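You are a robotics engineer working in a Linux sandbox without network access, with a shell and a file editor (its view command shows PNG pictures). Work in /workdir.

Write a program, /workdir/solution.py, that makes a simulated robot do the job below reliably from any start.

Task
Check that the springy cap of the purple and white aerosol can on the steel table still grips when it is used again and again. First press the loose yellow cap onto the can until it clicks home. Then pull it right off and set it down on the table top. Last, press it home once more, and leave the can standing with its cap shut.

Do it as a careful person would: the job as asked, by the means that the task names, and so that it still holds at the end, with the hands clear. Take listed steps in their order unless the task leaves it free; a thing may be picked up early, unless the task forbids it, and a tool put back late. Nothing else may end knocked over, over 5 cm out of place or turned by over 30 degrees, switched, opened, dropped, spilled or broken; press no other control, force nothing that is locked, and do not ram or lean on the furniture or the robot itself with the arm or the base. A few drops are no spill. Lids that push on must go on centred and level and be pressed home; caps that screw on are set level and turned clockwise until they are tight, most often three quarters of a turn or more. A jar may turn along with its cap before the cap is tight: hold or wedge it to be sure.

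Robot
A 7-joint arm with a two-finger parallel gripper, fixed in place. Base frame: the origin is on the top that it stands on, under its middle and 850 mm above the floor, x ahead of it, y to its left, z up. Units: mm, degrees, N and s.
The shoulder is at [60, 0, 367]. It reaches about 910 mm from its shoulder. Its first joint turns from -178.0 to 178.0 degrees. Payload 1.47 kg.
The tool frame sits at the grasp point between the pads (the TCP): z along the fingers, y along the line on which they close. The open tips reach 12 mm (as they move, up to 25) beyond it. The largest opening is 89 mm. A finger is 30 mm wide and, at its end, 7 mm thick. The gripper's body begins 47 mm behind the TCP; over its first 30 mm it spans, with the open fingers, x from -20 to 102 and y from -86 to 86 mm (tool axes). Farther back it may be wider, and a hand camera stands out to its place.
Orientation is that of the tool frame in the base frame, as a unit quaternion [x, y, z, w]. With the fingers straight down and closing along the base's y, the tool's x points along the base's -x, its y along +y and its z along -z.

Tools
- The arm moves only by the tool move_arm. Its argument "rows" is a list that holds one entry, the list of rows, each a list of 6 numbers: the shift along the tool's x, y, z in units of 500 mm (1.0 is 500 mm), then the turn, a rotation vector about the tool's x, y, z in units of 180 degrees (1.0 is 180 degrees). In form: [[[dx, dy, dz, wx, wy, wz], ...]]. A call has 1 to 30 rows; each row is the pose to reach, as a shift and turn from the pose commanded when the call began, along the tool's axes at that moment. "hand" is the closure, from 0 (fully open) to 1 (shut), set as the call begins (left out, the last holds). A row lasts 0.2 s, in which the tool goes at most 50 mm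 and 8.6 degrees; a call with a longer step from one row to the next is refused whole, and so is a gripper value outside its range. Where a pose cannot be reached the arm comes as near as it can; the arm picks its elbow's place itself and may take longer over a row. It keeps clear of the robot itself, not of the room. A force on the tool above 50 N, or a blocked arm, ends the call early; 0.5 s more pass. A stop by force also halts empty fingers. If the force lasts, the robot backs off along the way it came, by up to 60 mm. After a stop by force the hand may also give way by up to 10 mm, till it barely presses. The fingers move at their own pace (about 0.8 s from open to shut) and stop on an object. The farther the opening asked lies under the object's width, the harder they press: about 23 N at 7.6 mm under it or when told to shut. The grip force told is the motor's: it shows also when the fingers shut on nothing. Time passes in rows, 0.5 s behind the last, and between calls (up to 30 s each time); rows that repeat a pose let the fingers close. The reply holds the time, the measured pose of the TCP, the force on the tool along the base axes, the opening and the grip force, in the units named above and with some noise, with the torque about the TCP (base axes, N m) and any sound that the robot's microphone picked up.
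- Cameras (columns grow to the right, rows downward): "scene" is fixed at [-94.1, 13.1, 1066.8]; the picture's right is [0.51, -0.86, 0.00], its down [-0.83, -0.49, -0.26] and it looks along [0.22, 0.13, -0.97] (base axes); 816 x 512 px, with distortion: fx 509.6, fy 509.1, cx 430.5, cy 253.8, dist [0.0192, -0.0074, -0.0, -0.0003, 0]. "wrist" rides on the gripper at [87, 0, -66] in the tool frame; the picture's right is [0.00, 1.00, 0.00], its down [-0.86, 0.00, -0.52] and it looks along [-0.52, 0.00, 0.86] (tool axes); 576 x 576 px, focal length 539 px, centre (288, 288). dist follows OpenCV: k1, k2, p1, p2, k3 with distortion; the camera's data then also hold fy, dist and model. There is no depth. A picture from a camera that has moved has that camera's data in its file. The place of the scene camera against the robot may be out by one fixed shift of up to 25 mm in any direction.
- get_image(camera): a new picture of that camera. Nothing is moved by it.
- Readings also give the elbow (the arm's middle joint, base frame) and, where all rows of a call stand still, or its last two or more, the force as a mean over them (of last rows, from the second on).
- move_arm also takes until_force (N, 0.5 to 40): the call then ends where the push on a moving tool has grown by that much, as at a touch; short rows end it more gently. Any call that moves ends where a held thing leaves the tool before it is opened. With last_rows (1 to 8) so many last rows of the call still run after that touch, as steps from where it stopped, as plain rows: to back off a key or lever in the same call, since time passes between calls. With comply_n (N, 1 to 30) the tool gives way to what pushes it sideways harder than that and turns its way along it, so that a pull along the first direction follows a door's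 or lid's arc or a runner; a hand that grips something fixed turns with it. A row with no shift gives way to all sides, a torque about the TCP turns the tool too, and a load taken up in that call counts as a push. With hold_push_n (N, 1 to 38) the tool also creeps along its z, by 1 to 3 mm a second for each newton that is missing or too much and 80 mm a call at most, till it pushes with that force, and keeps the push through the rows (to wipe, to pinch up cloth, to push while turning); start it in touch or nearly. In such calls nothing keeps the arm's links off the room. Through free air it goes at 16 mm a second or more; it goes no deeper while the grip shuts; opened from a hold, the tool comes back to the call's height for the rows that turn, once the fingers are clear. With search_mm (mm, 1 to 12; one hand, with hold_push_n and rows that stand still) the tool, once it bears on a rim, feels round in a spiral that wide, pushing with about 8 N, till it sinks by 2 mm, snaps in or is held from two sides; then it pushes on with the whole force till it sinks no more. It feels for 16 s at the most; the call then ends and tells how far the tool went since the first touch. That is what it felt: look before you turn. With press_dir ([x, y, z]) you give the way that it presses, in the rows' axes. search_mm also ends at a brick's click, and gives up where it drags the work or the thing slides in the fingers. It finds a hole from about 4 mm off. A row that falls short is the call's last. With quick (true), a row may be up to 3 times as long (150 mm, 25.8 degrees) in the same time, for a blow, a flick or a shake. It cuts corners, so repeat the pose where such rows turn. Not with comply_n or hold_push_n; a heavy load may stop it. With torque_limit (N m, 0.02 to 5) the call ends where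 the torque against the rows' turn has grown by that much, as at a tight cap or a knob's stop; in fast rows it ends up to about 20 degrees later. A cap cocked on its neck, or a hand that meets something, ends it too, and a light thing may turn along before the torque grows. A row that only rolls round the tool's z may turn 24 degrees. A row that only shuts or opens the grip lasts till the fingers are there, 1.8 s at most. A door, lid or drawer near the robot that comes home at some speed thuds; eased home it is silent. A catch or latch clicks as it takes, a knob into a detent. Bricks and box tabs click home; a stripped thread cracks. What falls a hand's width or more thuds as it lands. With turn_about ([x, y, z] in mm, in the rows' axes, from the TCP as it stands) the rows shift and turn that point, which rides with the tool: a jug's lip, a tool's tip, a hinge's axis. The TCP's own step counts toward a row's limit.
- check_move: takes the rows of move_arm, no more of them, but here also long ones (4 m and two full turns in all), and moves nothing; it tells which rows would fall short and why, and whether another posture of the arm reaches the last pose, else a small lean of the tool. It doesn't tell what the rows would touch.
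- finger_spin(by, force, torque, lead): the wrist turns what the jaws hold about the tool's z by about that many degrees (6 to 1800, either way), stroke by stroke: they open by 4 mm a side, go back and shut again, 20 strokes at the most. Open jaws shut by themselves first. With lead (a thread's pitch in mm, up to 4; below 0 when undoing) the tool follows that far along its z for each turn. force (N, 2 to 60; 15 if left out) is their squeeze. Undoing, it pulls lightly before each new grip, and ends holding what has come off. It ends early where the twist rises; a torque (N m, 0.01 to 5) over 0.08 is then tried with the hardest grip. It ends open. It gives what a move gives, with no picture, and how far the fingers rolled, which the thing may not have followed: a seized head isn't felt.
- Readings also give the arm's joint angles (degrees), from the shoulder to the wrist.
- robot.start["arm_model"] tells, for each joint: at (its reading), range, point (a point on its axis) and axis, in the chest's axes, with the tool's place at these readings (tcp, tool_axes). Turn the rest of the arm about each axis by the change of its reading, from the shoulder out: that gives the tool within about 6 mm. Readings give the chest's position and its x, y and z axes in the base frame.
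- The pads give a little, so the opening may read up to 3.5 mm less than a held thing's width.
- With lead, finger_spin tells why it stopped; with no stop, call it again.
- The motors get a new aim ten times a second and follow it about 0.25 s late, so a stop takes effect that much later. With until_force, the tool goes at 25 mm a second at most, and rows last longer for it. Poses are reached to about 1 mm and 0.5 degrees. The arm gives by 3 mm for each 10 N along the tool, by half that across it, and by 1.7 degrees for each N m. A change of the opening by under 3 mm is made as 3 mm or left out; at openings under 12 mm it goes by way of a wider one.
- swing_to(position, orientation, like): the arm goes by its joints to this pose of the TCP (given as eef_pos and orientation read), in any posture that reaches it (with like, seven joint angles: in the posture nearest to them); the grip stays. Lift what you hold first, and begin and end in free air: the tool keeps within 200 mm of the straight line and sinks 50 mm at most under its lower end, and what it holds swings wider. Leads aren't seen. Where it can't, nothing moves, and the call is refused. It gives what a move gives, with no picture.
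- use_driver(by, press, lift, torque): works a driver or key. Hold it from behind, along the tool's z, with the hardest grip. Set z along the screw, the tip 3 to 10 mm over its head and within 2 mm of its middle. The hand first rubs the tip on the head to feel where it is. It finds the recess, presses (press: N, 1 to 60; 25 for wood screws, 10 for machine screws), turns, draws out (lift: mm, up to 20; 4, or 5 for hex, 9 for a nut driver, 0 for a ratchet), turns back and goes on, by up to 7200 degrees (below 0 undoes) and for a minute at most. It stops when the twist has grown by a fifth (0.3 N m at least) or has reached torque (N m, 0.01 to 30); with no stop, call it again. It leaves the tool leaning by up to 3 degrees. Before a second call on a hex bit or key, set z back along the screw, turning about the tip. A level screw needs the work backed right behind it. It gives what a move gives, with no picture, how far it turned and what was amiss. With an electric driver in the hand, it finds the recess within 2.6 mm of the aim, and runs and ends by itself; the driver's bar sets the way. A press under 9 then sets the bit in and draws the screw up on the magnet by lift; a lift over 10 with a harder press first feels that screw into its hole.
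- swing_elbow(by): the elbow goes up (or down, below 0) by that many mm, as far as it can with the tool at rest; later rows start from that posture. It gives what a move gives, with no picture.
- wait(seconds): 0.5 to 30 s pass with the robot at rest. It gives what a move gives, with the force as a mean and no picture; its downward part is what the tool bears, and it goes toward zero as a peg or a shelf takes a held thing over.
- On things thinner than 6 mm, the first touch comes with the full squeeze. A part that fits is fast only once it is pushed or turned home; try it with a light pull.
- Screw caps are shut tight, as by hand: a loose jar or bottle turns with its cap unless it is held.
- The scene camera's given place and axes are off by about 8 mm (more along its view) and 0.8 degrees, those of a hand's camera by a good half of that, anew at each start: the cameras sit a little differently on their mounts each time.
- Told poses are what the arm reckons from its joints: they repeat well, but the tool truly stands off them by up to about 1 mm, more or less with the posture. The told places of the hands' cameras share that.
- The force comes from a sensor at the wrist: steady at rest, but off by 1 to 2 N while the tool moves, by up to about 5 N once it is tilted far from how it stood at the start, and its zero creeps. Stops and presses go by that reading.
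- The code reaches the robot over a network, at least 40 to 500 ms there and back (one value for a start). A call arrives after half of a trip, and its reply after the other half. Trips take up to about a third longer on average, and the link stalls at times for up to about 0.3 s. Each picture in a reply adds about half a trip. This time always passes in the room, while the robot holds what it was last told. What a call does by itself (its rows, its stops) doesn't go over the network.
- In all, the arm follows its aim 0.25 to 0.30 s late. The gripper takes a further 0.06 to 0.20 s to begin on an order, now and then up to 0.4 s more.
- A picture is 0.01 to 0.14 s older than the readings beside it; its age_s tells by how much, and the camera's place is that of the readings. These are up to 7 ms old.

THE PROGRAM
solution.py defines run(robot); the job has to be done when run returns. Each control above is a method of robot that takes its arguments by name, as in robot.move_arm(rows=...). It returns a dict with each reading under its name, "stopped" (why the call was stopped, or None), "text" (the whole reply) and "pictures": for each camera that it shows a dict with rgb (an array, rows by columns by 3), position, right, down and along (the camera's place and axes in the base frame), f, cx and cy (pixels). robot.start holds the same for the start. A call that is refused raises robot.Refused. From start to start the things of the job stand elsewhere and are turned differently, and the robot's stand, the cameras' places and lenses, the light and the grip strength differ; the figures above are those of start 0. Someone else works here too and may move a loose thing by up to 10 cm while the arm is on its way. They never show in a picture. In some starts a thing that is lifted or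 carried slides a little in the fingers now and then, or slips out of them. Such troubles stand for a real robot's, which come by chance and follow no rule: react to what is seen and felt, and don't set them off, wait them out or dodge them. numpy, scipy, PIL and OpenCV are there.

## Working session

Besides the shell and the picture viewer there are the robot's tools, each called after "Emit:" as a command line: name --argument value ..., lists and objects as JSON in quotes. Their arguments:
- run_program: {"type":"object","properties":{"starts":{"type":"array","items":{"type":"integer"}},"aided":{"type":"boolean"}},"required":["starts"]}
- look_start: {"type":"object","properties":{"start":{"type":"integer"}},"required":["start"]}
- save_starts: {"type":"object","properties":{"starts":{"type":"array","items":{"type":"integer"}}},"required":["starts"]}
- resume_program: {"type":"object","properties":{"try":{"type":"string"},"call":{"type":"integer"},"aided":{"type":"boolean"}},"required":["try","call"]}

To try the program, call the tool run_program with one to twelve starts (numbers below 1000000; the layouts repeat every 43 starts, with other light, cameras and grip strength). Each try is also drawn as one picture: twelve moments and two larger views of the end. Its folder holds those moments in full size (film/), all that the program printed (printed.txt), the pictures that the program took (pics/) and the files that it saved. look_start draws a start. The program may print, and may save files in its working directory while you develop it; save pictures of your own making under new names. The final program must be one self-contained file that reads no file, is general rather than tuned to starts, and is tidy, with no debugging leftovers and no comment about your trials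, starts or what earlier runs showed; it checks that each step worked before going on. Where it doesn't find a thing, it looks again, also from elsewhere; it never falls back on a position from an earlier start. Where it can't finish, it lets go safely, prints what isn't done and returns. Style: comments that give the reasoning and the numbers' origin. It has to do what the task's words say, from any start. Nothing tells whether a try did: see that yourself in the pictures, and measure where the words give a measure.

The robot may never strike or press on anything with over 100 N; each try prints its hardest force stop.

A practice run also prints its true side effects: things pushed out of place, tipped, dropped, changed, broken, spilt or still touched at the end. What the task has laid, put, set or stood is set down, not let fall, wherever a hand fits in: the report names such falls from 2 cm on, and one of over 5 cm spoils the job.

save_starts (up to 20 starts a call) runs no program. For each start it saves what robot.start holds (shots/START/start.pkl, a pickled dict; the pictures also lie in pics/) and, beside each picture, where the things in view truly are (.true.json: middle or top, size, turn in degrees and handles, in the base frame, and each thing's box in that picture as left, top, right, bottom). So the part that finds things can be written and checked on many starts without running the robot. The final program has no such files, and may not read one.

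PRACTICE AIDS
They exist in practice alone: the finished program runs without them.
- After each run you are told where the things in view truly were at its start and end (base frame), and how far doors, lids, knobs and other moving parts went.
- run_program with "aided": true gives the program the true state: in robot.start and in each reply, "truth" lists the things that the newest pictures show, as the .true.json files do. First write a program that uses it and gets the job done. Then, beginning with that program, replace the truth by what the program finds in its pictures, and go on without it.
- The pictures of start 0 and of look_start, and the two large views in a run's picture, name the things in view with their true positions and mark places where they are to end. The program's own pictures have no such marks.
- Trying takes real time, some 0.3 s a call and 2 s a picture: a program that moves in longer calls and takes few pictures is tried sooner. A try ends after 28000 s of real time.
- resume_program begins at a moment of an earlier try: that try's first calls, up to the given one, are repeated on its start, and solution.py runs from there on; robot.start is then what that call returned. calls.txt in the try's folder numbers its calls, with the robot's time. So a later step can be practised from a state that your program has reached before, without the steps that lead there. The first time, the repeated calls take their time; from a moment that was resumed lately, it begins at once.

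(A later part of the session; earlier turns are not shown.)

```bash
cd /workdir; cat dev/mk.sh; wc -l dev/main.py; sed -n 1,330p dev/main.py
```

```text
cat /workdir/dev/main.py /workdir/dev/dbg.py > /workdir/solution.py
962 dev/main.py
"""Press the cap onto the aerosol can, pull it off, set it down and press it on again."""
from collections import namedtuple
from contextlib import suppress

import cv2
import numpy as np
from scipy.ndimage import map_coordinates
from scipy.optimize import least_squares
from scipy.spatial.transform import Rotation

UP = np.array([0.0, 0.0, 1.0])
ROUND = np.eye(3)
SHARP = 10
PASSES = ((8, False), (5, True), (3, True), (1.5, True), (1, True))

RADIUS = 33.0
CAP_HEIGHT = 60.0
CAN_HEIGHT = 230.0
SEAT = 200.0
BAND = (10.0, 152.0)
CAN_WEIGHT = 5.0

FIRST_AXIS = np.array([60.0, 0.0])
PLATE_LOW = np.array([-150.0, -129.0])
PLATE_HIGH = np.array([137.0, 212.0])
PLATE_UNDER = 68.0
PLATE_TOP = 100.0

LEAN = 12.0
STEEP = 32.0
TIPPED = -35.0
GRIP = 33.0
TRAVEL = 320.0

OPEN = 89.0
LIGHT = 59.0
FIRM = 55.0


class Failure(Exception):
    """A step could not be done."""


# ---------------------------------------------------------------- geometry

def wrap(angle):
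    return (angle + 180) % 360 - 180


def heading(angle):
    return np.array([np.cos(np.radians(angle)), np.sin(np.radians(angle))])


def polar(place):
    x, y = place[:2] - FIRST_AXIS
    return np.degrees(np.arctan2(y, x)), np.hypot(x, y)


def distance(a, b):
    return np.linalg.norm(a[..., :2] - b[..., :2], axis=-1)


def at(place, height):
    return np.array([place[0], place[1], height])


def hand_axes(yaw, lean=LEAN):
    return Rotation.from_euler("ZXY", [yaw, 180, -lean], degrees=True)


def plate_gap(places):
    places = places[..., :2]
    beyond = np.maximum(PLATE_LOW - places, places - PLATE_HIGH)
    return np.linalg.norm(np.maximum(beyond, 0), axis=-1) + np.minimum(beyond.max(-1), 0)


def clear_of_plate(place, margin=RADIUS + 18):
    away = plate_gap(place[:2] + 0.1 * np.eye(2)) - plate_gap(place[:2] - 0.1 * np.eye(2))
    return place[:2] + max(0, margin - plate_gap(place)) * away / np.linalg.norm(away)


def resting_places(cap, can):
    azimuth, radius = polar(cap)
    return [clear_of_plate(FIRST_AXIS + max(radius, 190) * heading(each)) for each in np.linspace(azimuth, polar(can)[0], 6)]


def line(corners, count):
    corners = np.array(corners, float)
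    return np.concatenate([np.linspace(a, b, count) for a, b in zip(corners, corners[1:])])


HAND = np.concatenate([
    line([(-20, -86, -47), (20, -86, -47), (102, -45, -47), (102, 45, -47),
          (20, 86, -47), (-20, 86, -47), (-20, -86, -47), (102, 0, -47)], 12),
    line([(-15, -55, 15), (15, -55, 15)], 3), line([(-15, 55, 15), (15, 55, 15)], 3),
    *(line([(x, y, -300), (x, y, -90)], 12) for x, y in 45 * heading(np.arange(90, 271, 45)).T)])


def bearing_cost(tcp, bearing, can=None, lean=LEAN):
    axes = hand_axes(polar(tcp)[0] + bearing, lean)
    hand = axes.apply(HAND) + tcp
    gap = np.maximum(plate_gap(hand), hand[:, 2] - PLATE_TOP).min()
    if can is not None and distance(can, tcp) > RADIUS:
        to_can = np.maximum(distance(hand, can) - RADIUS, hand[:, 2] - CAN_HEIGHT).min()
        if to_can < 0:
            return np.inf
        gap = min(gap, to_can)
    wrist = polar(tcp + axes.apply([0, 0, -247]))[1] - 76
    reach = distance(hand, FIRST_AXIS).max()
    return (8 * max(0, 25 - gap) + 40 * max(0, 3 - gap) + 3 * max(0, (170 if tcp[2] < 150 else 125) - wrist)
            + max(0, reach - 320) + 0.15 * abs(bearing))


def shunned(bearing, failed):
    return sum(300 for other in failed if abs(wrap(bearing - other)) < 35)


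def best_bearings(cost, limit=180):
    costs = {bearing: cost(bearing) for bearing in range(-limit, limit + 1, 5)}
    ranked = []
    for bearing in sorted(costs, key=costs.get):
        if costs[bearing] < min(costs.values()) + 120 and all(abs(bearing - other) >= 20 for other in ranked):
            ranked.append(bearing)
    return ranked[:4]


def pose_at(azimuth, radius, height, bearing):
    return at(FIRST_AXIS + radius * heading(azimuth), height), hand_axes(azimuth + bearing)


def ring_pose(azimuth, bearing):
    return pose_at(azimuth, 215 - 35 * heading(bearing)[0], TRAVEL, bearing)


def route_between(corners, first, last):
    lengths = np.cumsum(np.r_[0, distance(corners[1:], corners[:-1]) + 0.01])
    count = int(max(lengths[-1] / 25, abs(last - first) / 8)) + 2
    return [(np.array([np.interp(t * lengths[-1], lengths, part) for part in corners.T]), first + (last - first) * t * t)
            for t in np.linspace(0, 1, count)]


def routes_to_plate(can, first, rests):
    azimuth, radius = polar(can)
    via = FIRST_AXIS + min(radius, 240) * heading(azimuth)
    options = []
    for side, along in ((0, 1), (90, 0), (-90, 0)):
        normal = heading(side)
        for slide in np.linspace(PLATE_LOW[along] + 12, PLATE_HIGH[along] - 12, 20):
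            spot = np.clip(1000 * normal, PLATE_LOW, PLATE_HIGH) + (RADIUS + 7) * normal
            spot[along] = slide
            way = np.linspace(via, spot, 30)
            crowding = min(6 * k + max(0, 110 - distance(spot, rest)) for k, rest in enumerate(rests))
            cost = (distance(via, spot) + 20 * max(0, RADIUS + 5 - plate_gap(way[3:]).min())
                    + 20 * max(0, 155 - polar(spot)[1]) + 5 * crowding)
            for turn in (-105, -90, -75, 75, 90, 105):
                last = wrap(side + turn - polar(spot)[0])
                options.append((cost + bearing_cost(at(spot, SEAT + GRIP), last) + 0.2 * abs(last - first)
                                + abs(abs(turn) - 90), spot, last, normal))
    for _, spot, last, normal in sorted(options, key=lambda option: option[0])[:60]:
        yield route_between(np.array([can, via, spot]), first, last), normal


# ---------------------------------------------------------------- seeing

class Shape:
    def __init__(self, name, radius, low, high, solid):
        self.name, self.radius, self.low, self.high = name, radius, low, high
        self.solid = solid

    def outline(self, eye, count, frame):
        eye = eye @ np.linalg.inv(frame)
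        facing = np.arctan2(eye[..., 1], eye[..., 0])[..., None]
        half = np.arccos(self.radius / np.maximum(np.hypot(eye[..., 0], eye[..., 1]), self.radius + 1))[..., None]
        t = (np.arange(count) + 0.5) / count
        bottom = 2 * t * (half - np.pi * (self.solid & (eye[..., 2:] < self.low))) - half
        top = 2 * t * (np.pi * (self.solid & (eye[..., 2:] > self.high)) - half) + half
        turn = facing[..., None] + np.stack([bottom, half + 0 * t, top, 0 * t - half], -2)
        z = self.low + (self.high - self.low) * np.stack([0 * t, t, 0 * t + 1, 1 - t])
        return np.stack([self.radius * np.cos(turn), self.radius * np.sin(turn), z + 0 * turn], -1) @ frame


CAP = Shape("cap", 32.7, 0.0, CAP_HEIGHT, True)
CAN = Shape("can", RADIUS, *BAND, False)
COLLAR = Shape("collar", RADIUS, BAND[1], 194.0, False)
SKIRT = Shape("skirt", CAP.radius, 0.0, 58.5, False)


class Fit(namedtuple("Fit", "foot axis support")):
    @property
    def middle(self):
        return self.foot + CAP_HEIGHT / 2 * self.axis

    @property
    def lying(self):
        return abs(self.axis[2]) < 0.95

    @property
    def upright(self):
        return self.axis[2] >= 0.95

    @property
    def yaw(self):
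        return np.degrees(np.arctan2(self.axis[1], self.axis[0]))


def grid_around(point, spread, step):
    steps = [np.arange(-half, half + 1, step) for half in spread]
    return point + np.stack(np.meshgrid(*steps), -1).reshape(-1, 3)


class Picture:
    def __init__(self, data):
        self.eye = np.array(data["position"], float)
        self.axes = np.array([data["right"], data["down"], data["along"]], float)
        self.focal = np.array([data["f"], data.get("fy", data["f"])], float)
        self.centre = np.array([data["cx"], data["cy"]], float)
        self.dist = data.get("dist", (0, 0, 0, 0, 0))
        rgb = np.asarray(data["rgb"], np.float32)
        self.size = np.array(rgb.shape[1::-1])
        top = rgb.max(2)
        grey = rgb[(top - rgb.min(2) < 0.25 * top) & (top > 50) & (top < 245)]
        if len(grey) > 1000:
            rgb = rgb / np.median(grey / grey.mean(1, keepdims=True), axis=0)
        red, green, blue = self.colours = cv2.split(cv2.GaussianBlur(rgb, (0, 0), 0.8))
        excess = 2 * green - red - blue
        total = red + green + blue + 30
        self.tint = {CAP: excess, SKIRT: excess, CAN: -excess, COLLAR: red + green - 2 * blue}
        self.mask = {CAP: np.clip(np.minimum(excess, red - blue) / total / 0.07 - 0.5, 0, 1),
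                     CAN: np.clip(np.minimum(-excess, 4 * (blue - green)) / total / 0.11 - 0.5, 0, 1)}

    def pixels(self, points):
        seen = (points - self.eye) @ self.axes.T
        xy = np.clip(seen[..., :2] / np.maximum(seen[..., 2:], 1), -1.5, 1.5)
        r2 = (xy ** 2).sum(-1, keepdims=True)
        k1, k2, _, _, k3 = self.dist
        return xy * (1 + r2 * (k1 + r2 * (k2 + r2 * k3))) * self.focal + self.centre

    def inside(self, pixels):
        return ((pixels > 1) & (pixels < self.size - 2)).all(-1)

    def behind_plate(self, points):
        sight = points - self.eye
        shares = [np.clip((level - self.eye[2]) / np.minimum(sight[..., 2:], -1), 0, 1) for level in (PLATE_UNDER, PLATE_TOP)]
        return (points[..., 2] < PLATE_UNDER) & np.any([plate_gap(self.eye + share * sight) < 0 for share in shares], 0)

    @staticmethod
    def sample(image, pixels):
        flat = map_coordinates(image, [pixels[..., 1].ravel(), pixels[..., 0].ravel()], order=1)
        return flat.reshape(pixels.shape[:-1])

    def contour(self, points):
        pixels = self.pixels(points)
        along = np.gradient(pixels, axis=-2)
        normals = along[..., ::-1] * [-1, 1] / (np.linalg.norm(along, axis=-1, keepdims=True) + 1e-9)
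        scale = self.focal[0] / np.linalg.norm(points - self.eye, axis=-1, keepdims=True)
        return pixels, normals, scale

    def best_match(self, shape, feet, frame=ROUND):
        points = shape.outline(self.eye - feet, 10, frame) + feet[:, None, None]
        pixels, normals, scale = self.contour(points)
        inner, middle, outer = (pixels + normals * scale * mm for mm in (-4, -1.5, 4))
        mask = self.mask[shape]
        gain = np.maximum(self.sample(mask, inner), self.sample(mask, middle)) - self.sample(mask, outer)
        weight = (self.inside(inner) & self.inside(outer) & ~self.behind_plate(points)) * np.array([[0.5], [1], [1.5], [1]])
        scores = (gain * weight).sum((1, 2)) / np.maximum(weight.sum((1, 2)), 24)
        return feet[scores.argmax()], scores.max()

    def search(self, shape):
        feet = grid_around(at(FIRST_AXIS, 0), (520, 520, 0), 4.0)
        feet = feet[distance(feet, FIRST_AXIS) < 520]
        gap = plate_gap(feet)
        feet = np.r_[feet[gap > -20], feet[gap < 0] + PLATE_TOP * UP] if shape is CAP else feet[gap > 0]
        near = cv2.dilate(np.uint8(self.mask[shape] > 0.5), np.ones((15, 15)))
        axis = np.outer(np.linspace(shape.low, shape.high, 6), UP)
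        feet = feet[self.sample(near, self.pixels(feet[:, None] + axis)).any(1)]
        return self.best_match(shape, feet) if len(feet) else (None, 0.0)

    def edges(self, shape, points, reach, sharp):
        pixels, normals, scale = self.contour(points)
        offsets = np.maximum(reach * scale, 3) * np.linspace(-1, 1, 41)
        probes = pixels[..., None, :] + normals[..., None, :] * offsets[..., None]
        slope = lambda image: np.gradient(self.sample(image, probes), axis=-1) / np.gradient(offsets, axis=-1)
        strength = -slope(self.tint[shape])
        if sharp:
            strength[1::2] = np.linalg.norm([slope(colour)[1::2] for colour in self.colours], axis=0)
        peak = strength.max(-1, keepdims=True)
        best = np.take_along_axis(offsets, strength.argmax(-1)[..., None], -1)
        crest = np.maximum(strength - 0.6 * peak, 0) * (abs(offsets - best) < 2.5) + 1e-9
        found = pixels + normals * (crest * offsets).sum(-1, keepdims=True) / crest.sum(-1, keepdims=True)
        inner, outer = (self.sample(self.tint[shape], found + normals * px) for px in (-3, 3))
        good = (inner > (10 if shape is CAP else 20)) & (outer < 0.55 * inner)
        if sharp:
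            good[1::2] = peak[1::2, :, 0] > SHARP
        return found, normals, good & self.inside(probes).all(-1) & ~self.behind_plate(points)

    def fit(self, shape, foot, doubts, frame=ROUND):
        pose = np.array([*foot, 0.0, 0.0])
        prior, doubt = pose.copy(), np.array([30, 30, *doubts])
        tilt = lambda trial: Rotation.from_rotvec(trial[3:] @ frame[:2], degrees=True)
        for reach, sharp in PASSES:
            turn = tilt(pose)
            runs = []
            for part in (CAN, COLLAR) if shape is CAN else (shape,):
                own = part.outline(turn.inv().apply(self.eye - pose[:3]), 30, frame)
                runs.append((own, *self.edges(part, own @ turn.as_matrix().T + pose[:3], reach, sharp)))
            own, found, normals, good = map(np.concatenate, zip(*runs))
            if good.sum() < 20:
                return None

            def misses(trial):
                points = tilt(trial).apply(own[good]) + trial[:3]
                return ((self.pixels(points) - found[good]) * normals[good]).sum(1)

            def misfit(trial):
                off = misses(trial) / (0.5 * reach)
                return np.r_[np.sign(off) * np.sqrt(np.log1p(off ** 2)) * 0.25 * reach, (trial - prior) / doubt]

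            pose = least_squares(misfit, pose, max_nfev=30).x
        hits = good.copy()
        hits[good] = abs(misses(pose)) < 1.2
        hidden = self.behind_plate(own @ tilt(pose).as_matrix().T + pose[:3])
        return Fit(pose[:3], tilt(pose).apply(frame[2]), (hits + 0.4 * hidden).mean(1))

    def standing_can(self, guess=None):
        foot, score = self.search(CAN)
        starts = [] if guess is None else [at(guess, 0)]
        if score > 0.15:
            away = at(foot - self.eye, 0) / max(distance(foot, self.eye), 1)
            starts += [foot + shift * away for shift in (0, 16, -16)]
        fits = [fit for fit in (self.fit(CAN, start, (4, 0.5, 0.5)) for start in starts) if fit and abs(fit.foot[2]) < 22]
```

```bash
cd /workdir; sed -n 330,660p dev/main.py
```

```text
        fits = [fit for fit in (self.fit(CAN, start, (4, 0.5, 0.5)) for start in starts) if fit and abs(fit.foot[2]) < 22]
        best = max(fits, key=lambda fit: fit.support.sum(), default=None)
        return best if best and best.support[2] > 0.3 and best.support.sum() > 2.8 else None

    def cap_near(self, rim, spread, part=CAP, frame=ROUND, doubts=(20, 4, 4)):
        foot, score = self.best_match(CAP, grid_around(rim, spread, 3.0), frame)
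        return self.fit(part, foot, doubts, frame) if score > 0.3 else None

    def tipped_caps(self, foot, tilt):
        middle = foot + heading(tilt) @ [CAP_HEIGHT / 2, RADIUS] * UP
        matches = []
        for yaw in np.linspace(0, 180 if tilt == 90 else 360, 12, endpoint=False):
            frame = Rotation.from_euler("yz", [tilt, yaw], degrees=True).as_matrix().T
            feet = grid_around(middle - CAP_HEIGHT / 2 * frame[2], (40, 40, 0), 4.0)
            matches.append((*self.best_match(CAP, feet, frame), frame))
        fits = [self.fit(CAP, start, (4, 20, 0.5 if tilt == 90 else 20), frame)
                for start, _, frame in sorted(matches, key=lambda match: -match[1])[:2]]
        return [fit for fit in fits if fit and fit.support.sum() > (2 if tilt == 90 else 2.6)
                and abs(fit.middle[2] - middle[2]) < 22]

    def loose_cap(self):
        foot, score = self.search(CAP)
        if score < 0.2:
            return None
        fit = self.fit(CAP, foot, (4, 0.5, 0.5))
        standing = [fit] if fit and fit.support[2] > 0.5 and abs(fit.foot[2] - foot[2]) < 22 else []
        fits = standing + self.tipped_caps(foot, 90) or self.tipped_caps(foot, 40)
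        return max(fits, key=lambda fit: fit.support.sum() + 0.5 * (not fit.lying), default=None)

    def by_its_ends(self, cap):
        toward = cap.axis * np.sign(cap.axis @ (self.eye - cap.middle))
        across = np.linalg.svd(toward[None])[2][1:]
        rays = heading(np.arange(0, 360, 15)).T @ across
        radii = np.array([20, 23, 26, 29.5, 30.5, 31.5, 32.5])[:, None, None]
        pixels = self.pixels(cap.middle + CAP_HEIGHT / 2 * toward + radii * rays)
        light = self.sample(self.colours[1], pixels)[:, self.inside(pixels).all(0)]
        self.ratio = np.median(light[:3].mean(0) / light[3:].max(0)) if light.size else 1
        axis = -toward if self.ratio < 0.75 else toward
        return Fit(cap.middle - CAP_HEIGHT / 2 * axis, axis, cap.support)


# ---------------------------------------------------------------- moving

class Arm:
    def __init__(self, robot):
        self.robot = robot
        self.state = robot.start
        self.model = robot.start["arm_model"]
        self.chest = np.array(robot.start["chest position"], float)
        self.opening = OPEN
        self.holding = False
        self.sounds = ""

    @property
    def position(self):
        return np.array(self.state["eef_pos"], float)

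    @property
    def axes(self):
        return Rotation.from_quat(self.state["orientation"])

    @property
    def yaw(self):
        x, y, _ = self.axes.apply([0, 1, 0])
        return np.degrees(np.arctan2(x, -y))

    @property
    def bearing(self):
        bearing = wrap(self.yaw - polar(self.position)[0])
        if abs(bearing) > 120 and bearing * self.state["joint angles"][6] > 0:
            bearing -= 360 * np.sign(bearing)
        return bearing

    @property
    def faces_right(self):
        return self.state["joint angles"][0] < -44

    @property
    def force(self):
        return np.array(self.state.get("mean force", self.state["force"]), float)

    @property
    def cap_shut(self):
        return self.sounds.rfind("snap") > self.sounds.rfind("pop")

    def listen(self, reply):
        self.sounds += reply.get("text", "").partition("heard")[2].partition("\n")[0]
        return reply

    def look(self, camera="wrist"):
        return Picture(self.listen(self.robot.get_image(camera=camera))["pictures"][camera])

    def command(self, control, **arguments):
        self.state = self.listen(control(**arguments))
        stopped = self.state["stopped"] or ""
        if self.holding and self.state["grasp_force"] < 1:
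            self.grip(max(self.opening - 4, 45))
        return stopped

    def closure(self, opening):
        self.opening = opening
        return 1 - opening / OPEN

    def grip(self, opening):
        self.holding = False
        self.command(self.robot.move_arm, rows=[[[0] * 6] * 4], hand=self.closure(opening))
        self.holding = opening < OPEN and self.state["grasp_force"] > 1

    def rows(self, poses):
        back, rows = self.axes.inv(), [[0] * 6]
        for place, axes in poses:
            turn = (back * axes).as_rotvec() / np.pi
            if np.linalg.norm(turn - rows[-1][3:]) > 1.2:
                turn *= 1 - 2 / np.linalg.norm(turn)
            rows.append(np.r_[back.apply(place - self.position) / 500, turn].tolist())
        return [rows[1:]]

    def miss(self, pose):
        return np.linalg.norm(pose[0] - self.position) + 2 * np.degrees((pose[1].inv() * self.axes).magnitude())

    def follow(self, poses, step=40.0, settle=0, **options):
        path, (start, begin) = [], (self.position, self.axes)
        for end, finish in poses:
            turn = (begin.inv() * finish).as_rotvec(degrees=True)
            count = int(max(np.linalg.norm(end - start) / step, np.linalg.norm(turn) / 7.5)) + 1
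            path += [(start + t * (end - start), begin * Rotation.from_rotvec(t * turn, degrees=True))
                     for t in np.arange(1, count + 1) / count]
            start, begin = end, finish
        hitches = 0
        while path:
            part, path = path[:24], path[24:]
            stopped = self.command(self.robot.move_arm, rows=self.rows(part + part[-1:] * (0 if path else settle)),
                                   **options)
            options.pop("hand", None)
            if hitches < 4 and ("robot's body" in stopped or "left the tool" in stopped and self.holding):
                hitches += 1
                if "robot's body" in stopped:
                    self.command(self.robot.swing_elbow, by=-15)
                path = part[np.argmin([self.miss(pose) for pose in part]):] + path
            elif stopped or self.miss(part[-1]) > 12:
                return False
        return True

    def move(self, position, axes=None, **options):
        return self.follow([(position, self.axes if axes is None else axes)], **options)

    def reaches(self, poses):
        return "fall short" not in self.listen(self.robot.check_move(rows=self.rows(poses)))["text"]

    def posture(self, pose, guess, first_range):
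        model = self.model
        joints = list(zip(model["at"], np.array(model["point"]), np.array(model["axis"])))

        def misfit(angles):
            tcp, axes = np.array(model["tcp"]), Rotation.from_matrix(np.transpose(model["tool_axes"]))
            for angle, (rest, point, axis) in zip(angles[::-1], joints[::-1]):
                turn = Rotation.from_rotvec(axis * (angle - rest), degrees=True)
                tcp, axes = turn.apply(tcp - point) + point, turn * axes
            return np.r_[tcp + self.chest - pose[0], 3 * (axes.inv() * pose[1]).as_rotvec(degrees=True), 0.05 * angles[2]]

        low, high = np.transpose(model["range"]) + [[20], [-20]]
        low[0], high[0] = first_range
        high[3] += 10
        found = least_squares(misfit, np.clip(guess, low + 1, high - 1), bounds=(low, high), xtol=1e-4)
        return found.x if np.linalg.norm(found.fun) < 15 else None

    def swing(self, pose, bearing, right):
        for margin in (0, 10, 20):
            like = self.posture(pose, [polar(pose[0])[0], -40, 0, 130, 0, 100, -bearing],
                                (-155, -92 - margin) if right else (-8 + margin, 155))
            if like is None:
                break
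            with suppress(self.robot.Refused):
                for _ in range(3):
                    stopped = self.command(self.robot.swing_to, position=pose[0].tolist(),
                                           orientation=pose[1].as_quat().tolist(), like=like.tolist())
                    if not ("left the tool" in stopped and self.holding):
                        break
                return not stopped and self.miss(pose) < 12
        return False

    def leave_start(self):
        if abs(self.bearing) < 80 and polar(self.position)[1] > 350:
            self.move(self.position - at(60 * heading(self.yaw), 0), step=15)

    def draw_in(self):
        poses = [(at(self.position, max(self.position[2], TRAVEL)), self.axes)]
        ring = ring_pose(polar(self.position)[0], self.bearing)
        if polar(self.position)[1] > polar(ring[0])[1] + 25:
            poses.append(ring)
        if self.miss(poses[-1]) > 10:
            self.follow(poses)

    def swing_round(self, azimuth, bearing, right):
        held = self.holding
        self.draw_in()
        if right != self.faces_right:
            for side, height in ((not right, 480), (not right, 695), (right, 695), (right, 480)):
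                if not self.swing(pose_at(-102 if side else 0, 125, height, 0), 0, side):
                    return False
        return self.holding == held and self.swing(ring_pose(azimuth, bearing), bearing, right)

    def sides(self, azimuth):
        return [right for right in (self.faces_right, not self.faces_right)
                if (azimuth < -48 if right else azimuth > -112)]

    def go_over(self, tcp, hover, bearings, lean=LEAN, offset=0):
        held, azimuth = self.holding, polar(tcp)[0]
        tries = [(side, bearing) for side in self.sides(azimuth) for bearing in bearings]
        if bearings and distance(self.position, tcp) < 60 and abs(bearings[0] - self.bearing) < 25:
            tries.insert(0, (None, bearings[0]))
        for side, bearing in tries:
            if side is not None and not self.swing_round(azimuth, bearing, side):
                if self.holding != held:
                    return False
                continue
            yaw = azimuth + bearing
            over = at(tcp[:2] + offset * heading(yaw), max(hover, self.position[2] if side is None else TRAVEL))
            way = [(at(self.position, over[2]), self.axes), (over, hand_axes(yaw))]
            down = [(over + t * (tcp - over), hand_axes(yaw, LEAN + min(t + offset / 45, 1) * (lean - LEAN)))
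                    for t in (1 / 3, 2 / 3, 1)]
            if self.reaches(way + down) and self.follow(way + [(at(over, hover), hand_axes(yaw))]):
                return True
            if self.holding != held:
                return False
        return False


# ---------------------------------------------------------------- the job

class Job:
    def __init__(self, robot):
        self.arm = Arm(robot)
        self.can = None
        self.cap = None
        self.rests = []
        self.route = []
        self.normal = None
        self.can_bearing = None
        self.empty_force = 0.0

    def debug(self, *a):
        pass

    # -- finding

    def cap_on_can(self, picture, can):
        seat = can.foot + SEAT * can.axis
        cap = picture.cap_near(seat, (6, 6, 12))
        self.debug("seated", cap)
        if cap:
            self.debug("diff", cap.foot - seat)
        return cap if cap and cap.support.sum() > 2.2 and np.linalg.norm(cap.foot - seat) < 20 else None

    def note(self):
        picture = self.arm.look()
        can, cap = picture.standing_can(self.can), None
        self.debug("can", can)
        if can:
            self.can = can.foot[:2]
        if not self.arm.holding:
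            cap = can and self.cap_on_can(picture, can) or picture.loose_cap()
            if cap:
                cap = self.cap = picture.by_its_ends(cap)
            self.debug("cap %.2f" % getattr(picture, "ratio", 0), cap)
        return {CAN: can, CAP: cap}

    def find(self, shape):
        arm, tried = self.arm, []
        known = self.can if shape is CAN else self.cap and self.cap.middle
        last = polar(arm.position if known is None else known)[0]
        sweep = sorted(range(-120, 111, 23), key=lambda aim: abs(aim - last))
        if known is not None:
            sweep.insert(0, last)
        while sweep and len(tried) < 16:
            hint, score = arm.look("scene").search(shape)
            fresh = score > 0.1 and all(abs(polar(hint)[0] - aim) > 6 for aim in tried)
            aim = polar(hint)[0] if fresh else sweep.pop(0)
            tried.append(aim)
            side = -1 if aim > 60 or arm.faces_right else 1
            view = aim + side * (10 if arm.holding else 38)
            if any(arm.swing_round(view, 90 * side, right) for right in arm.sides(view)) and self.note()[shape]:
                return
        for aim in (last, last - 40, last + 40):
            if any(arm.swing_round(aim, 0, right) for right in arm.sides(aim)) and self.note()[shape]:
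                return
        raise Failure(f"the {shape.name} cannot be found")

    def go_over_can(self, hover, failed=()):
        tcp = at(self.can, SEAT + GRIP)
        usual = self.arm.bearing if self.can_bearing is None else self.can_bearing
        pull = 0.05 if self.can_bearing is None else 1
        bearings = best_bearings(
            lambda bearing: bearing_cost(tcp, bearing) + pull * abs(bearing - usual) + shunned(bearing, failed))
        held = self.arm.holding
        if not self.arm.go_over(tcp, hover, bearings, offset=15 * held) and held == self.arm.holding:
            raise Failure("the arm cannot get over the can")

    # -- the cap alone

    def cap_bearings(self, cap, tcp, lean, blocked):
        def cost(bearing):
            quarters = wrap(polar(tcp)[0] + bearing - cap.yaw) / 90
            awkward = (0, 70, 35)[abs(round(quarters))] + 1200 * (quarters - round(quarters)) ** 2
            return (bearing_cost(tcp, bearing, self.can, lean) + awkward * cap.lying
                    + 0.05 * abs(bearing - self.arm.bearing) + shunned(bearing, blocked))

        return best_bearings(cost, 40 if lean == STEEP else 180)

    def grasp_cap(self):
        arm, blocked = self.arm, []
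        for _ in range(8):
            if arm.opening < OPEN:
                arm.grip(OPEN)
            aim = self.cap
            floor = max(level for level in (0, PLATE_TOP, SEAT) if level < aim.middle[2])
            hover = min(floor + 140, SEAT + 95)
            lean, offset = (STEEP, 45) if polar(aim.middle)[1] < 150 else (LEAN, 0)
            tcp = at(aim.middle if floor else clear_of_plate(aim.middle, 26), floor + GRIP)
            bearings = self.cap_bearings(aim, tcp, lean, blocked)
            if not arm.go_over(tcp, max(hover, 270), bearings, lean, offset):
                blocked += bearings
                continue
            if not arm.move(at(arm.position, hover), until_force=10):
                blocked.append(arm.bearing)
                continue
            cap = self.note()[CAP]
            if not cap:
                self.find(CAN)
                self.find(CAP)
                continue
```

```bash
cd /workdir; sed -n 660,970p dev/main.py; cat dev/dbg.py; cat dev/brief.py
```

```text
                continue
            if np.linalg.norm(cap.middle - aim.middle) > 25 or abs(cap.axis @ aim.axis) < 0.95:
                continue
            yaw = arm.yaw
            by_ends = cap.lying and round((yaw - cap.yaw) / 90) % 2
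            rise = 0 if cap.upright else 6 if abs(cap.axis[2]) < 0.3 and not by_ends else 18
            middle = cap.middle - 6 * cap.axis * (not by_ends)
            tcp = at(middle if floor else clear_of_plate(middle, 26), floor + GRIP + rise)
            arm.move(at(tcp[:2] + 0.6 * offset * heading(yaw), floor + 95), hand_axes(yaw, lean), settle=2)
            free = arm.force
            if arm.move(tcp, hand_axes(yaw, lean), until_force=8, settle=2) and arm.force[2] - free[2] < 2:
                arm.grip(LIGHT - 4 * by_ends)
                clear = tcp if floor else tcp + at(clear_of_plate(middle) - middle[:2], 0)
                if arm.follow([(clear + 2 * UP, arm.axes), (clear + 45 * UP, arm.axes)], step=20) and arm.holding:
                    self.rests = self.rests or resting_places(clear, self.can)
                    return cap, lean
            else:
                blocked.append(arm.bearing)
            self.let_go()
            self.find(CAP)
        raise Failure("the cap could not be picked up")

    def pick_cap(self):
        for _ in range(20):
            cap, lean = self.grasp_cap()
            if cap.upright and lean == LEAN:
                return
            self.set_down_cap(lean if cap.upright else TIPPED)
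        raise Failure("the cap could not be stood upright")

    def held_cap(self, picture):
        width = self.arm.state["grip_width"]
        frame = Rotation.from_euler("z", -self.arm.yaw, degrees=True).as_matrix()
        frame[1] *= width / (2 * RADIUS) if width < 63 else 1
        rim = self.arm.position - (GRIP + 12) * UP
        held = self.arm.holding and picture.cap_near(rim, (15, 15, 30), SKIRT, frame, (20, 0.7, 4))
        self.debug("held", held)
        return held if held and held.support[0] > 0.4 else None

    def free_rests(self, lean):
        places = self.rests + [clear_of_plate(place, 105) for place in self.rests if lean != LEAN]
        room = min(100, max(distance(place, self.can) for place in places))
        choices = []
        for place in places:
            def cost(bearing):
                return (sum(bearing_cost(at(place, GRIP), bearing, self.can, each) for each in {lean, LEAN})
                        + 0.1 * abs(bearing - self.arm.bearing) + 2 * distance(place, places[0]))
            bearings = best_bearings(cost)
            if bearings and distance(place, self.can) >= room:
                choices.append((cost(bearings[0]), place, bearings))
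        return [choice[1:] for choice in sorted(choices, key=lambda choice: choice[0])]

    def lower_cap(self, rest, bearings, lean):
        arm, tcp = self.arm, at(rest, GRIP)
        if not arm.go_over(tcp, 270, bearings, lean):
            return False
        self.cap = Fit(at(rest, 0), UP, None)
        held = lean == LEAN and self.held_cap(arm.look())
        tcp = at(tcp, 0) + arm.position - held.foot if held else tcp + 20 * UP
        if arm.holding and arm.move(tcp + 35 * UP, hand_axes(arm.yaw, lean), step=25, until_force=10):
            arm.move(at(tcp, 20), step=5, until_force=4)
        return arm.holding and arm.position[2] < tcp[2] + 25

    def set_down_cap(self, lean=LEAN):
        arm = self.arm
        placed = any(arm.holding and self.lower_cap(*choice, lean) for choice in self.free_rests(lean))
        if arm.holding and not placed:
            raise Failure("there is no room to set the cap down")
        if placed and lean == TIPPED:
            arm.move(arm.position - at(22 * heading(arm.yaw), 12), step=3, until_force=8)
        arm.grip(OPEN)
        back = arm.position + 30 * UP + arm.axes.apply([0, 0, -15])
        arm.follow([(back, arm.axes), (at(arm.position, max(140, back[2])), hand_axes(arm.yaw))], step=20)
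        if not self.note()[CAP]:
            self.find(CAP)
        return placed and self.cap.upright

    def put_cap_on_table(self):
        for _ in range(8):
            if not self.arm.holding:
                self.pick_cap()
            if self.set_down_cap():
                return
        raise Failure("the cap could not be set down")

    # -- pressing

    def line_up(self):
        arm = self.arm
        free = arm.force
        for _ in range(8):
            picture = arm.look()
            held, can = self.held_cap(picture), picture.standing_can(self.can)
            self.debug("can", can)
            if arm.holding and (not can or distance(can.foot, arm.position) > 50):
                self.find(CAN)
                self.go_over_can(305)
                free = arm.force
                continue
            if not held or np.linalg.norm(arm.force - free) > 3:
                return None
            self.can = can.foot[:2]
            seat = can.foot + SEAT * can.axis
            gap, off = held.foot[2] - seat[2], distance(held.foot, seat)
            lean = np.cross(held.axis, can.axis)
            self.debug("diff", held.foot - seat)
            if gap > 40 and np.linalg.norm(lean) > np.radians(4):
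                turn = Rotation.from_rotvec(lean)
                wrist = seat + (turn * arm.axes).apply([0, 0, -150])
                if polar(wrist)[1] > max(330, polar(seat)[1] - 20):
                    return None
                arm.move(at(seat, held.foot[2]) + turn.apply(arm.position - held.foot), turn * arm.axes, step=10)
            elif gap < 25 and off < 1.2:
                return at(0.5 * (seat - held.foot), -gap)
            else:
                over = arm.position + at(seat - held.foot, 0) * (1 if gap > 25 or off > 2 else 0.7)
                down = over + (18 - gap) * UP * (off < 35)
                arm.follow([(over, arm.axes), (down, arm.axes)], step=15, settle=1)
        return None

    def press_cap(self):
        arm, failed = self.arm, []
        for _ in range(8):
            if not arm.holding:
                self.pick_cap()
            self.go_over_can(305, failed)
            way = self.line_up()
            if arm.holding:
                failed.append(arm.bearing)
            if way is not None:
                over = arm.position + at(way, 0)
                arm.follow([(over, arm.axes), (over + (way[2] - 12) * UP, arm.axes)], step=2, until_force=17,
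                           hand=arm.closure(FIRM))
                if arm.cap_shut:
                    self.release()
                    return
                arm.move(at(arm.position, TRAVEL), step=20, hand=arm.closure(LIGHT))
            elif arm.holding:
                self.set_down_cap()
            if not arm.holding and arm.opening < OPEN:
                self.release()
                if not self.note()[CAP]:
                    self.find(CAP)
        raise Failure("the cap did not click home")

    def release(self):
        arm = self.arm
        arm.grip(OPEN)
        arm.follow([(at(arm.position, max(arm.position[2], SEAT + 70)), arm.axes),
                    (at(arm.position, SEAT + 95), hand_axes(arm.yaw))], step=20)

    def over_shut_can(self):
        for _ in range(4):
            picture = self.arm.look()
            can = picture.standing_can(self.can)
            self.debug("can", can)
            cap = can and self.cap_on_can(picture, can)
            seat = can and can.foot + SEAT * can.axis
            if cap and np.linalg.norm(cap.foot - seat) < 9:
                self.can = can.foot[:2]
                if distance(seat, self.arm.position) < 30:
                    return seat
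            else:
                self.find(CAN)
            self.go_over_can(SEAT + 95)
        raise Failure("the can is not seen standing with its cap shut")

    # -- the can by its cap

    def bears_can(self):
        load = self.empty_force - self.arm.force[2]
        if abs(load - CAN_WEIGHT) < 1.2:
            self.empty_force -= 0.5 * (load - CAN_WEIGHT)
        return self.arm.holding and load > 0.6 * CAN_WEIGHT and self.arm.cap_shut

    def grip_can(self):
        arm = self.arm
        for _ in range(4):
            seat = self.over_shut_can()
            axes = hand_axes(arm.yaw)
            arm.move(at(seat, SEAT + 90), axes)
            if arm.move(at(seat, SEAT + GRIP), axes, until_force=8, settle=3):
                self.empty_force = arm.force[2]
                arm.grip(FIRM)
                if arm.holding:
                    return
            self.release()
        raise Failure("the capped can could not be gripped")

    def lift(self):
        arm = self.arm
        clear = at(clear_of_plate(arm.position, RADIUS + 10), arm.position[2])
        arm.follow([(clear + 2 * UP, arm.axes), (clear + 10 * UP, arm.axes)], step=2.2, settle=2)

    def carry(self, route):
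        arm = self.arm
        height, twist = arm.position[2], arm.bearing - self.can_bearing
        nearest = np.argmin([distance(place, arm.position) + abs(bearing - self.can_bearing) for place, bearing in route])
        for place, bearing in route[nearest:]:
            axes = hand_axes(polar(place)[0] + bearing + twist)
            if not self.bears_can() or not arm.move(at(place, height), axes, step=13):
                return False
            self.can, self.can_bearing = arm.position[:2], bearing
        return self.bears_can()

    def stand_can(self, force):
        self.arm.move(self.arm.position - 40 * UP, step=2, until_force=force)

    def rub(self):
        arm, inward = self.arm, -at(self.normal, 0)
        self.stand_can(4)
        start, axes = arm.position + 4 * UP, hand_axes(arm.yaw)
        arm.move(start, axes, step=2.2, settle=3)
        free = arm.force
        for depth in np.arange(5, 26, 2.5):
            low = start + depth * inward
            high = low + 13 * UP
            if not arm.follow([(low, axes), (high, axes)], step=2.8, settle=2) or not self.bears_can():
                return
            push = (free - arm.force) @ inward
            self.debug("push", "%.1f %.1f %.1f" % (depth, 0, push))
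            if not arm.follow([(high - 6 * inward, axes), (low - 6 * inward, axes)], step=5) or not self.bears_can():
                return
            if push > 5:
                break
        arm.move(start, axes, step=4)

    def pull_cap(self):
        arm = self.arm
        for _ in range(10):
            self.grip_can()
            if not self.route:
                self.plan_route()
            self.lift()
            if self.carry(self.route):
                self.rub()
            if arm.holding and arm.cap_shut:
                self.stand_can(17)
            if not arm.cap_shut:
                arm.move(at(arm.position, SEAT + 105), step=10, hand=arm.closure(LIGHT))
                if not self.note()[CAN]:
                    self.find(CAN)
                return
            self.release()
        raise Failure("the cap did not come off")

    def plan_route(self):
        arm = self.arm
        self.can_bearing = arm.bearing
        for route, normal in routes_to_plate(clear_of_plate(arm.position, RADIUS + 10), arm.bearing, self.rests):
            poses = [(at(place, SEAT + GRIP), hand_axes(polar(place)[0] + bearing)) for place, bearing in route[::-2]]
            if arm.reaches(poses[::-1] + [(poses[0][0] - at(15 * normal, 0), poses[0][1])]):
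                self.route, self.normal = route, normal
                self.debug("route", "%s %.0f -> %s %.0f" % (route[0] + route[-1]))
                return
        raise Failure("the can cannot be brought to the stand's edge")

    def return_can(self):
        arm, (home, bearing) = self.arm, self.route[0]
        for _ in range(8):
            if not arm.cap_shut:
                self.press_cap()
            self.over_shut_can()
            if arm.cap_shut and distance(self.can, home) < 25 and abs(self.can_bearing - bearing) < 15:
                return
            self.grip_can()
            self.lift()
            self.carry(self.route[::-1])
            if arm.holding and arm.cap_shut:
                self.stand_can(17)
            if arm.cap_shut:
                self.release()
        raise Failure("the can is not back in its place with its cap shut")

    def let_go(self):
        if self.arm.holding:
            self.arm.move(at(self.arm.position, 10), step=5, until_force=6)
        self.arm.grip(OPEN)

    def give_up(self):
        with suppress(Failure):
            if self.arm.holding and self.rests and self.arm.position[2] > SEAT + 80:
                self.set_down_cap()
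        self.let_go()


def run(robot):
    job = Job(robot)
    try:
        job.arm.leave_start()
        job.find(CAN)
        if job.cap is None:
            job.find(CAP)
        job.press_cap()
        job.pull_cap()
        job.put_cap_on_table()
        job.press_cap()
        job.return_can()
        print("Done")
    except (Failure, robot.Refused) as reason:
        print("Not done:", reason)
        job.give_up()
    job.arm.draw_in()


# ---- development logging (not part of the final program)
import sys, json, builtins
_log = open('log.txt', 'w')
def print(*a):
    builtins.print(*a, file=_log, flush=True)
    if a and isinstance(a[0], str) and (a[0].startswith(('Done', 'Not', '!'))): builtins.print(*a)
np.set_printoptions(precision=1, suppress=True, linewidth=200)
MODEL = {'at': [61.01, -27.9, -29.81, 118.78, -13.46, 86.06, -144.97], 'range': [[-175.0, 175.0], [-116.0, 118.0], [-175.0, 175.0], [-3.0, 181.0], [-175.0, 175.0], [-95.0, 178.0], [-175.0, 175.0]], 'point': [[60.0, 0.0, 0.0], [60.0, 0.0, 0.0], [-6.5, -119.9, 259.0], [35.9, -97.4, 280.3], [330.1, 87.4, 331.6], [330.1, 87.4, 331.6], [392.2, 131.1, 234.5]], 'axis': [[0.0, 0.0, 1.0], [-0.8747, 0.4847, 0.0], [-0.2268, -0.4093, 0.8838], [-0.546, 0.8049, 0.2326], [0.8161, 0.5737, -0.0697], [-0.5751, 0.8181, 0.0004], [-0.001, -0.0002, -1.0]], 'slides': [False, False, False, False, False, False, False], 'tcp': [392.0, 131.1, 84.7], 'tool_axes': [[-1.0, -0.0014, 0.001], [-0.0014, 1.0, -0.0002], [-0.001, -0.0002, -1.0]]}
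LIMIT = 700
class Spy:
    def __init__(s, r):
        s.r = r; s.start = r.start; s.Refused = r.Refused; s.n = 0; s.start.setdefault('arm_model', MODEL); s.truth = {}; s.log = []; s.last = r.start
    def where(s):
        f = sys._getframe(2); names = []
        while f and f.f_code.co_name != 'run':
            if f.f_code.co_name not in ('follow', 'move', 'shift', 'g', '<genexpr>', 'swing', 'swing_round', 'look', 'command'): names.append(f.f_code.co_name)
            f = f.f_back
        return '/'.join(names[::-1]).replace('go_over/go_over', 'go_over').replace('go_over_can/', '')
    def __getattr__(s, name):
        def g(**k):
            s.n += 1
            if s.n > LIMIT: raise RuntimeError('too many calls')
            try: o = getattr(s.r, name)(**k)
            except s.r.Refused as e:
                print(s.n, s.where(), 'REFUSED', name, str(e)[:100], np.round(k.get('like', 0))); raise
            if name == 'get_image':
                s.truth = {t['name']: t for t in o.get('truth', []) or [] if t['name'] in ('lid', 'aerosol can')}
                s.log.append(dict(n=s.n, cam=k['camera'], where=s.where(), truth=s.truth, p=list(s.last['eef_pos']), q=list(s.last['orientation']), w=s.last['grip_width']))
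                json.dump(s.log, open('piclog.json', 'w'), default=lambda a: np.asarray(a).tolist())
                print(s.n, s.where(), 'PIC', k['camera'], [(n[:3], t['centre'], t['tilt']) for n, t in s.truth.items()])
            elif name == 'check_move':
                if 'short' in o['text']: print(s.n, s.where(), 'CHECK', o['text'][:130])
            elif 'eef_pos' in o:
                s.last = o
                extra = [l[:110] for l in o['text'].split('\n') if l.startswith('heard') or 'reach' in l]
                print(s.n, 't%.0f' % o['time'], s.where() + ('' if name == 'move_arm' else '/' + name), np.array(o['eef_pos']), 'F', np.array(o.get('mean force', o['force'])), 'w', o['grip_width'], 'g', o['grasp_force'],
                      np.round(o['joint angles']).astype(int) if 'go_over' in s.where() or name == 'swing_to' else '', (o['stopped'] or '')[:64], extra or '')
            return o
        return g
def _debug(self, tag, f):
    print('    ', tag, *([f.foot, np.degrees(f.axis[:2]), 'sup', f.support] if isinstance(f, Fit) else [f]))
Job.debug = _debug
_run = run
def run(robot):
    _run(Spy(robot))
import sys,glob,re
# short account of each run
for run in sorted(sum((glob.glob('/workdir/runs/%s*'%a) for a in sys.argv[1:]),[])):
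    L=open(run+('/log.txt' if glob.glob(run+'/log.txt') else '/printed.txt')).read().split('\n');out=[];strokes=0;t='?';last=None
    for i,l in enumerate(L):
        m=re.match(r'(\d+) t(\d+) (\S*) \[(.*?)\]',l)
        if m:
            n,t,w,p=m.groups();p=[round(float(x)) for x in p.split()];tail=w.split('/')[-1]
            if tail=='press_cap' and p[2]<260:
                d=[x for x in L[max(0,i-2):i] if 'diff' in x];out.append('%s:PRESS%s'%(n,'+' if 'snap' in l else '-FAIL z%d%s'%(p[2],d[-1].split('diff')[1] if d else '')))
            elif 'heard' in l:out.append('%s:%s@%s'%(n,l.split('heard')[1][2:-2],tail)+('%d'%((strokes)//2) if 'rub' in w else str(p)))
            if tail=='rub':strokes+=1
            if 'reach' in l:out.append('%s:SHORT@%s'%(n,w))
            if tail=='swing_to' and p[2]>600:out.append('^')
            if 'left the tool' in l:out.append('%s:LOST@%s'%(n,w))
            elif 'stopped' in l and not any(w.endswith(x) for x in('press_cap','stand_can','lower_cap')):out.append('%s:STOP@%s'%(n,w))
            if 'pick_cap/set_down_cap/grip' in w:out.append('%s:TIP'%n)
            elif 'press_cap/set_down_cap/grip' in w:out.append('%s:REGRIP'%n)
        elif 'PIC scene' in l:out.append('%s:F'%l.split()[0])
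        elif ' CHECK ' in l or 'REFUSED' in l:out.append('%s:%s'%(l.split()[0],l.split()[2][:3]))
        elif l and not l[0].isdigit() and not l.startswith('    '):out.append(l[:100])
    print(run.split('/')[-1],'t',t,'pics',sum('PIC' in l for l in L),' '.join(out)[:600])
```

```bash
cd /workdir; sh dev/mk.sh; python3 -c "import ast;ast.parse(open('solution.py').read())"; cp dev/main.py dev/main_v6d.py; echo ok
```

```text
ok
```

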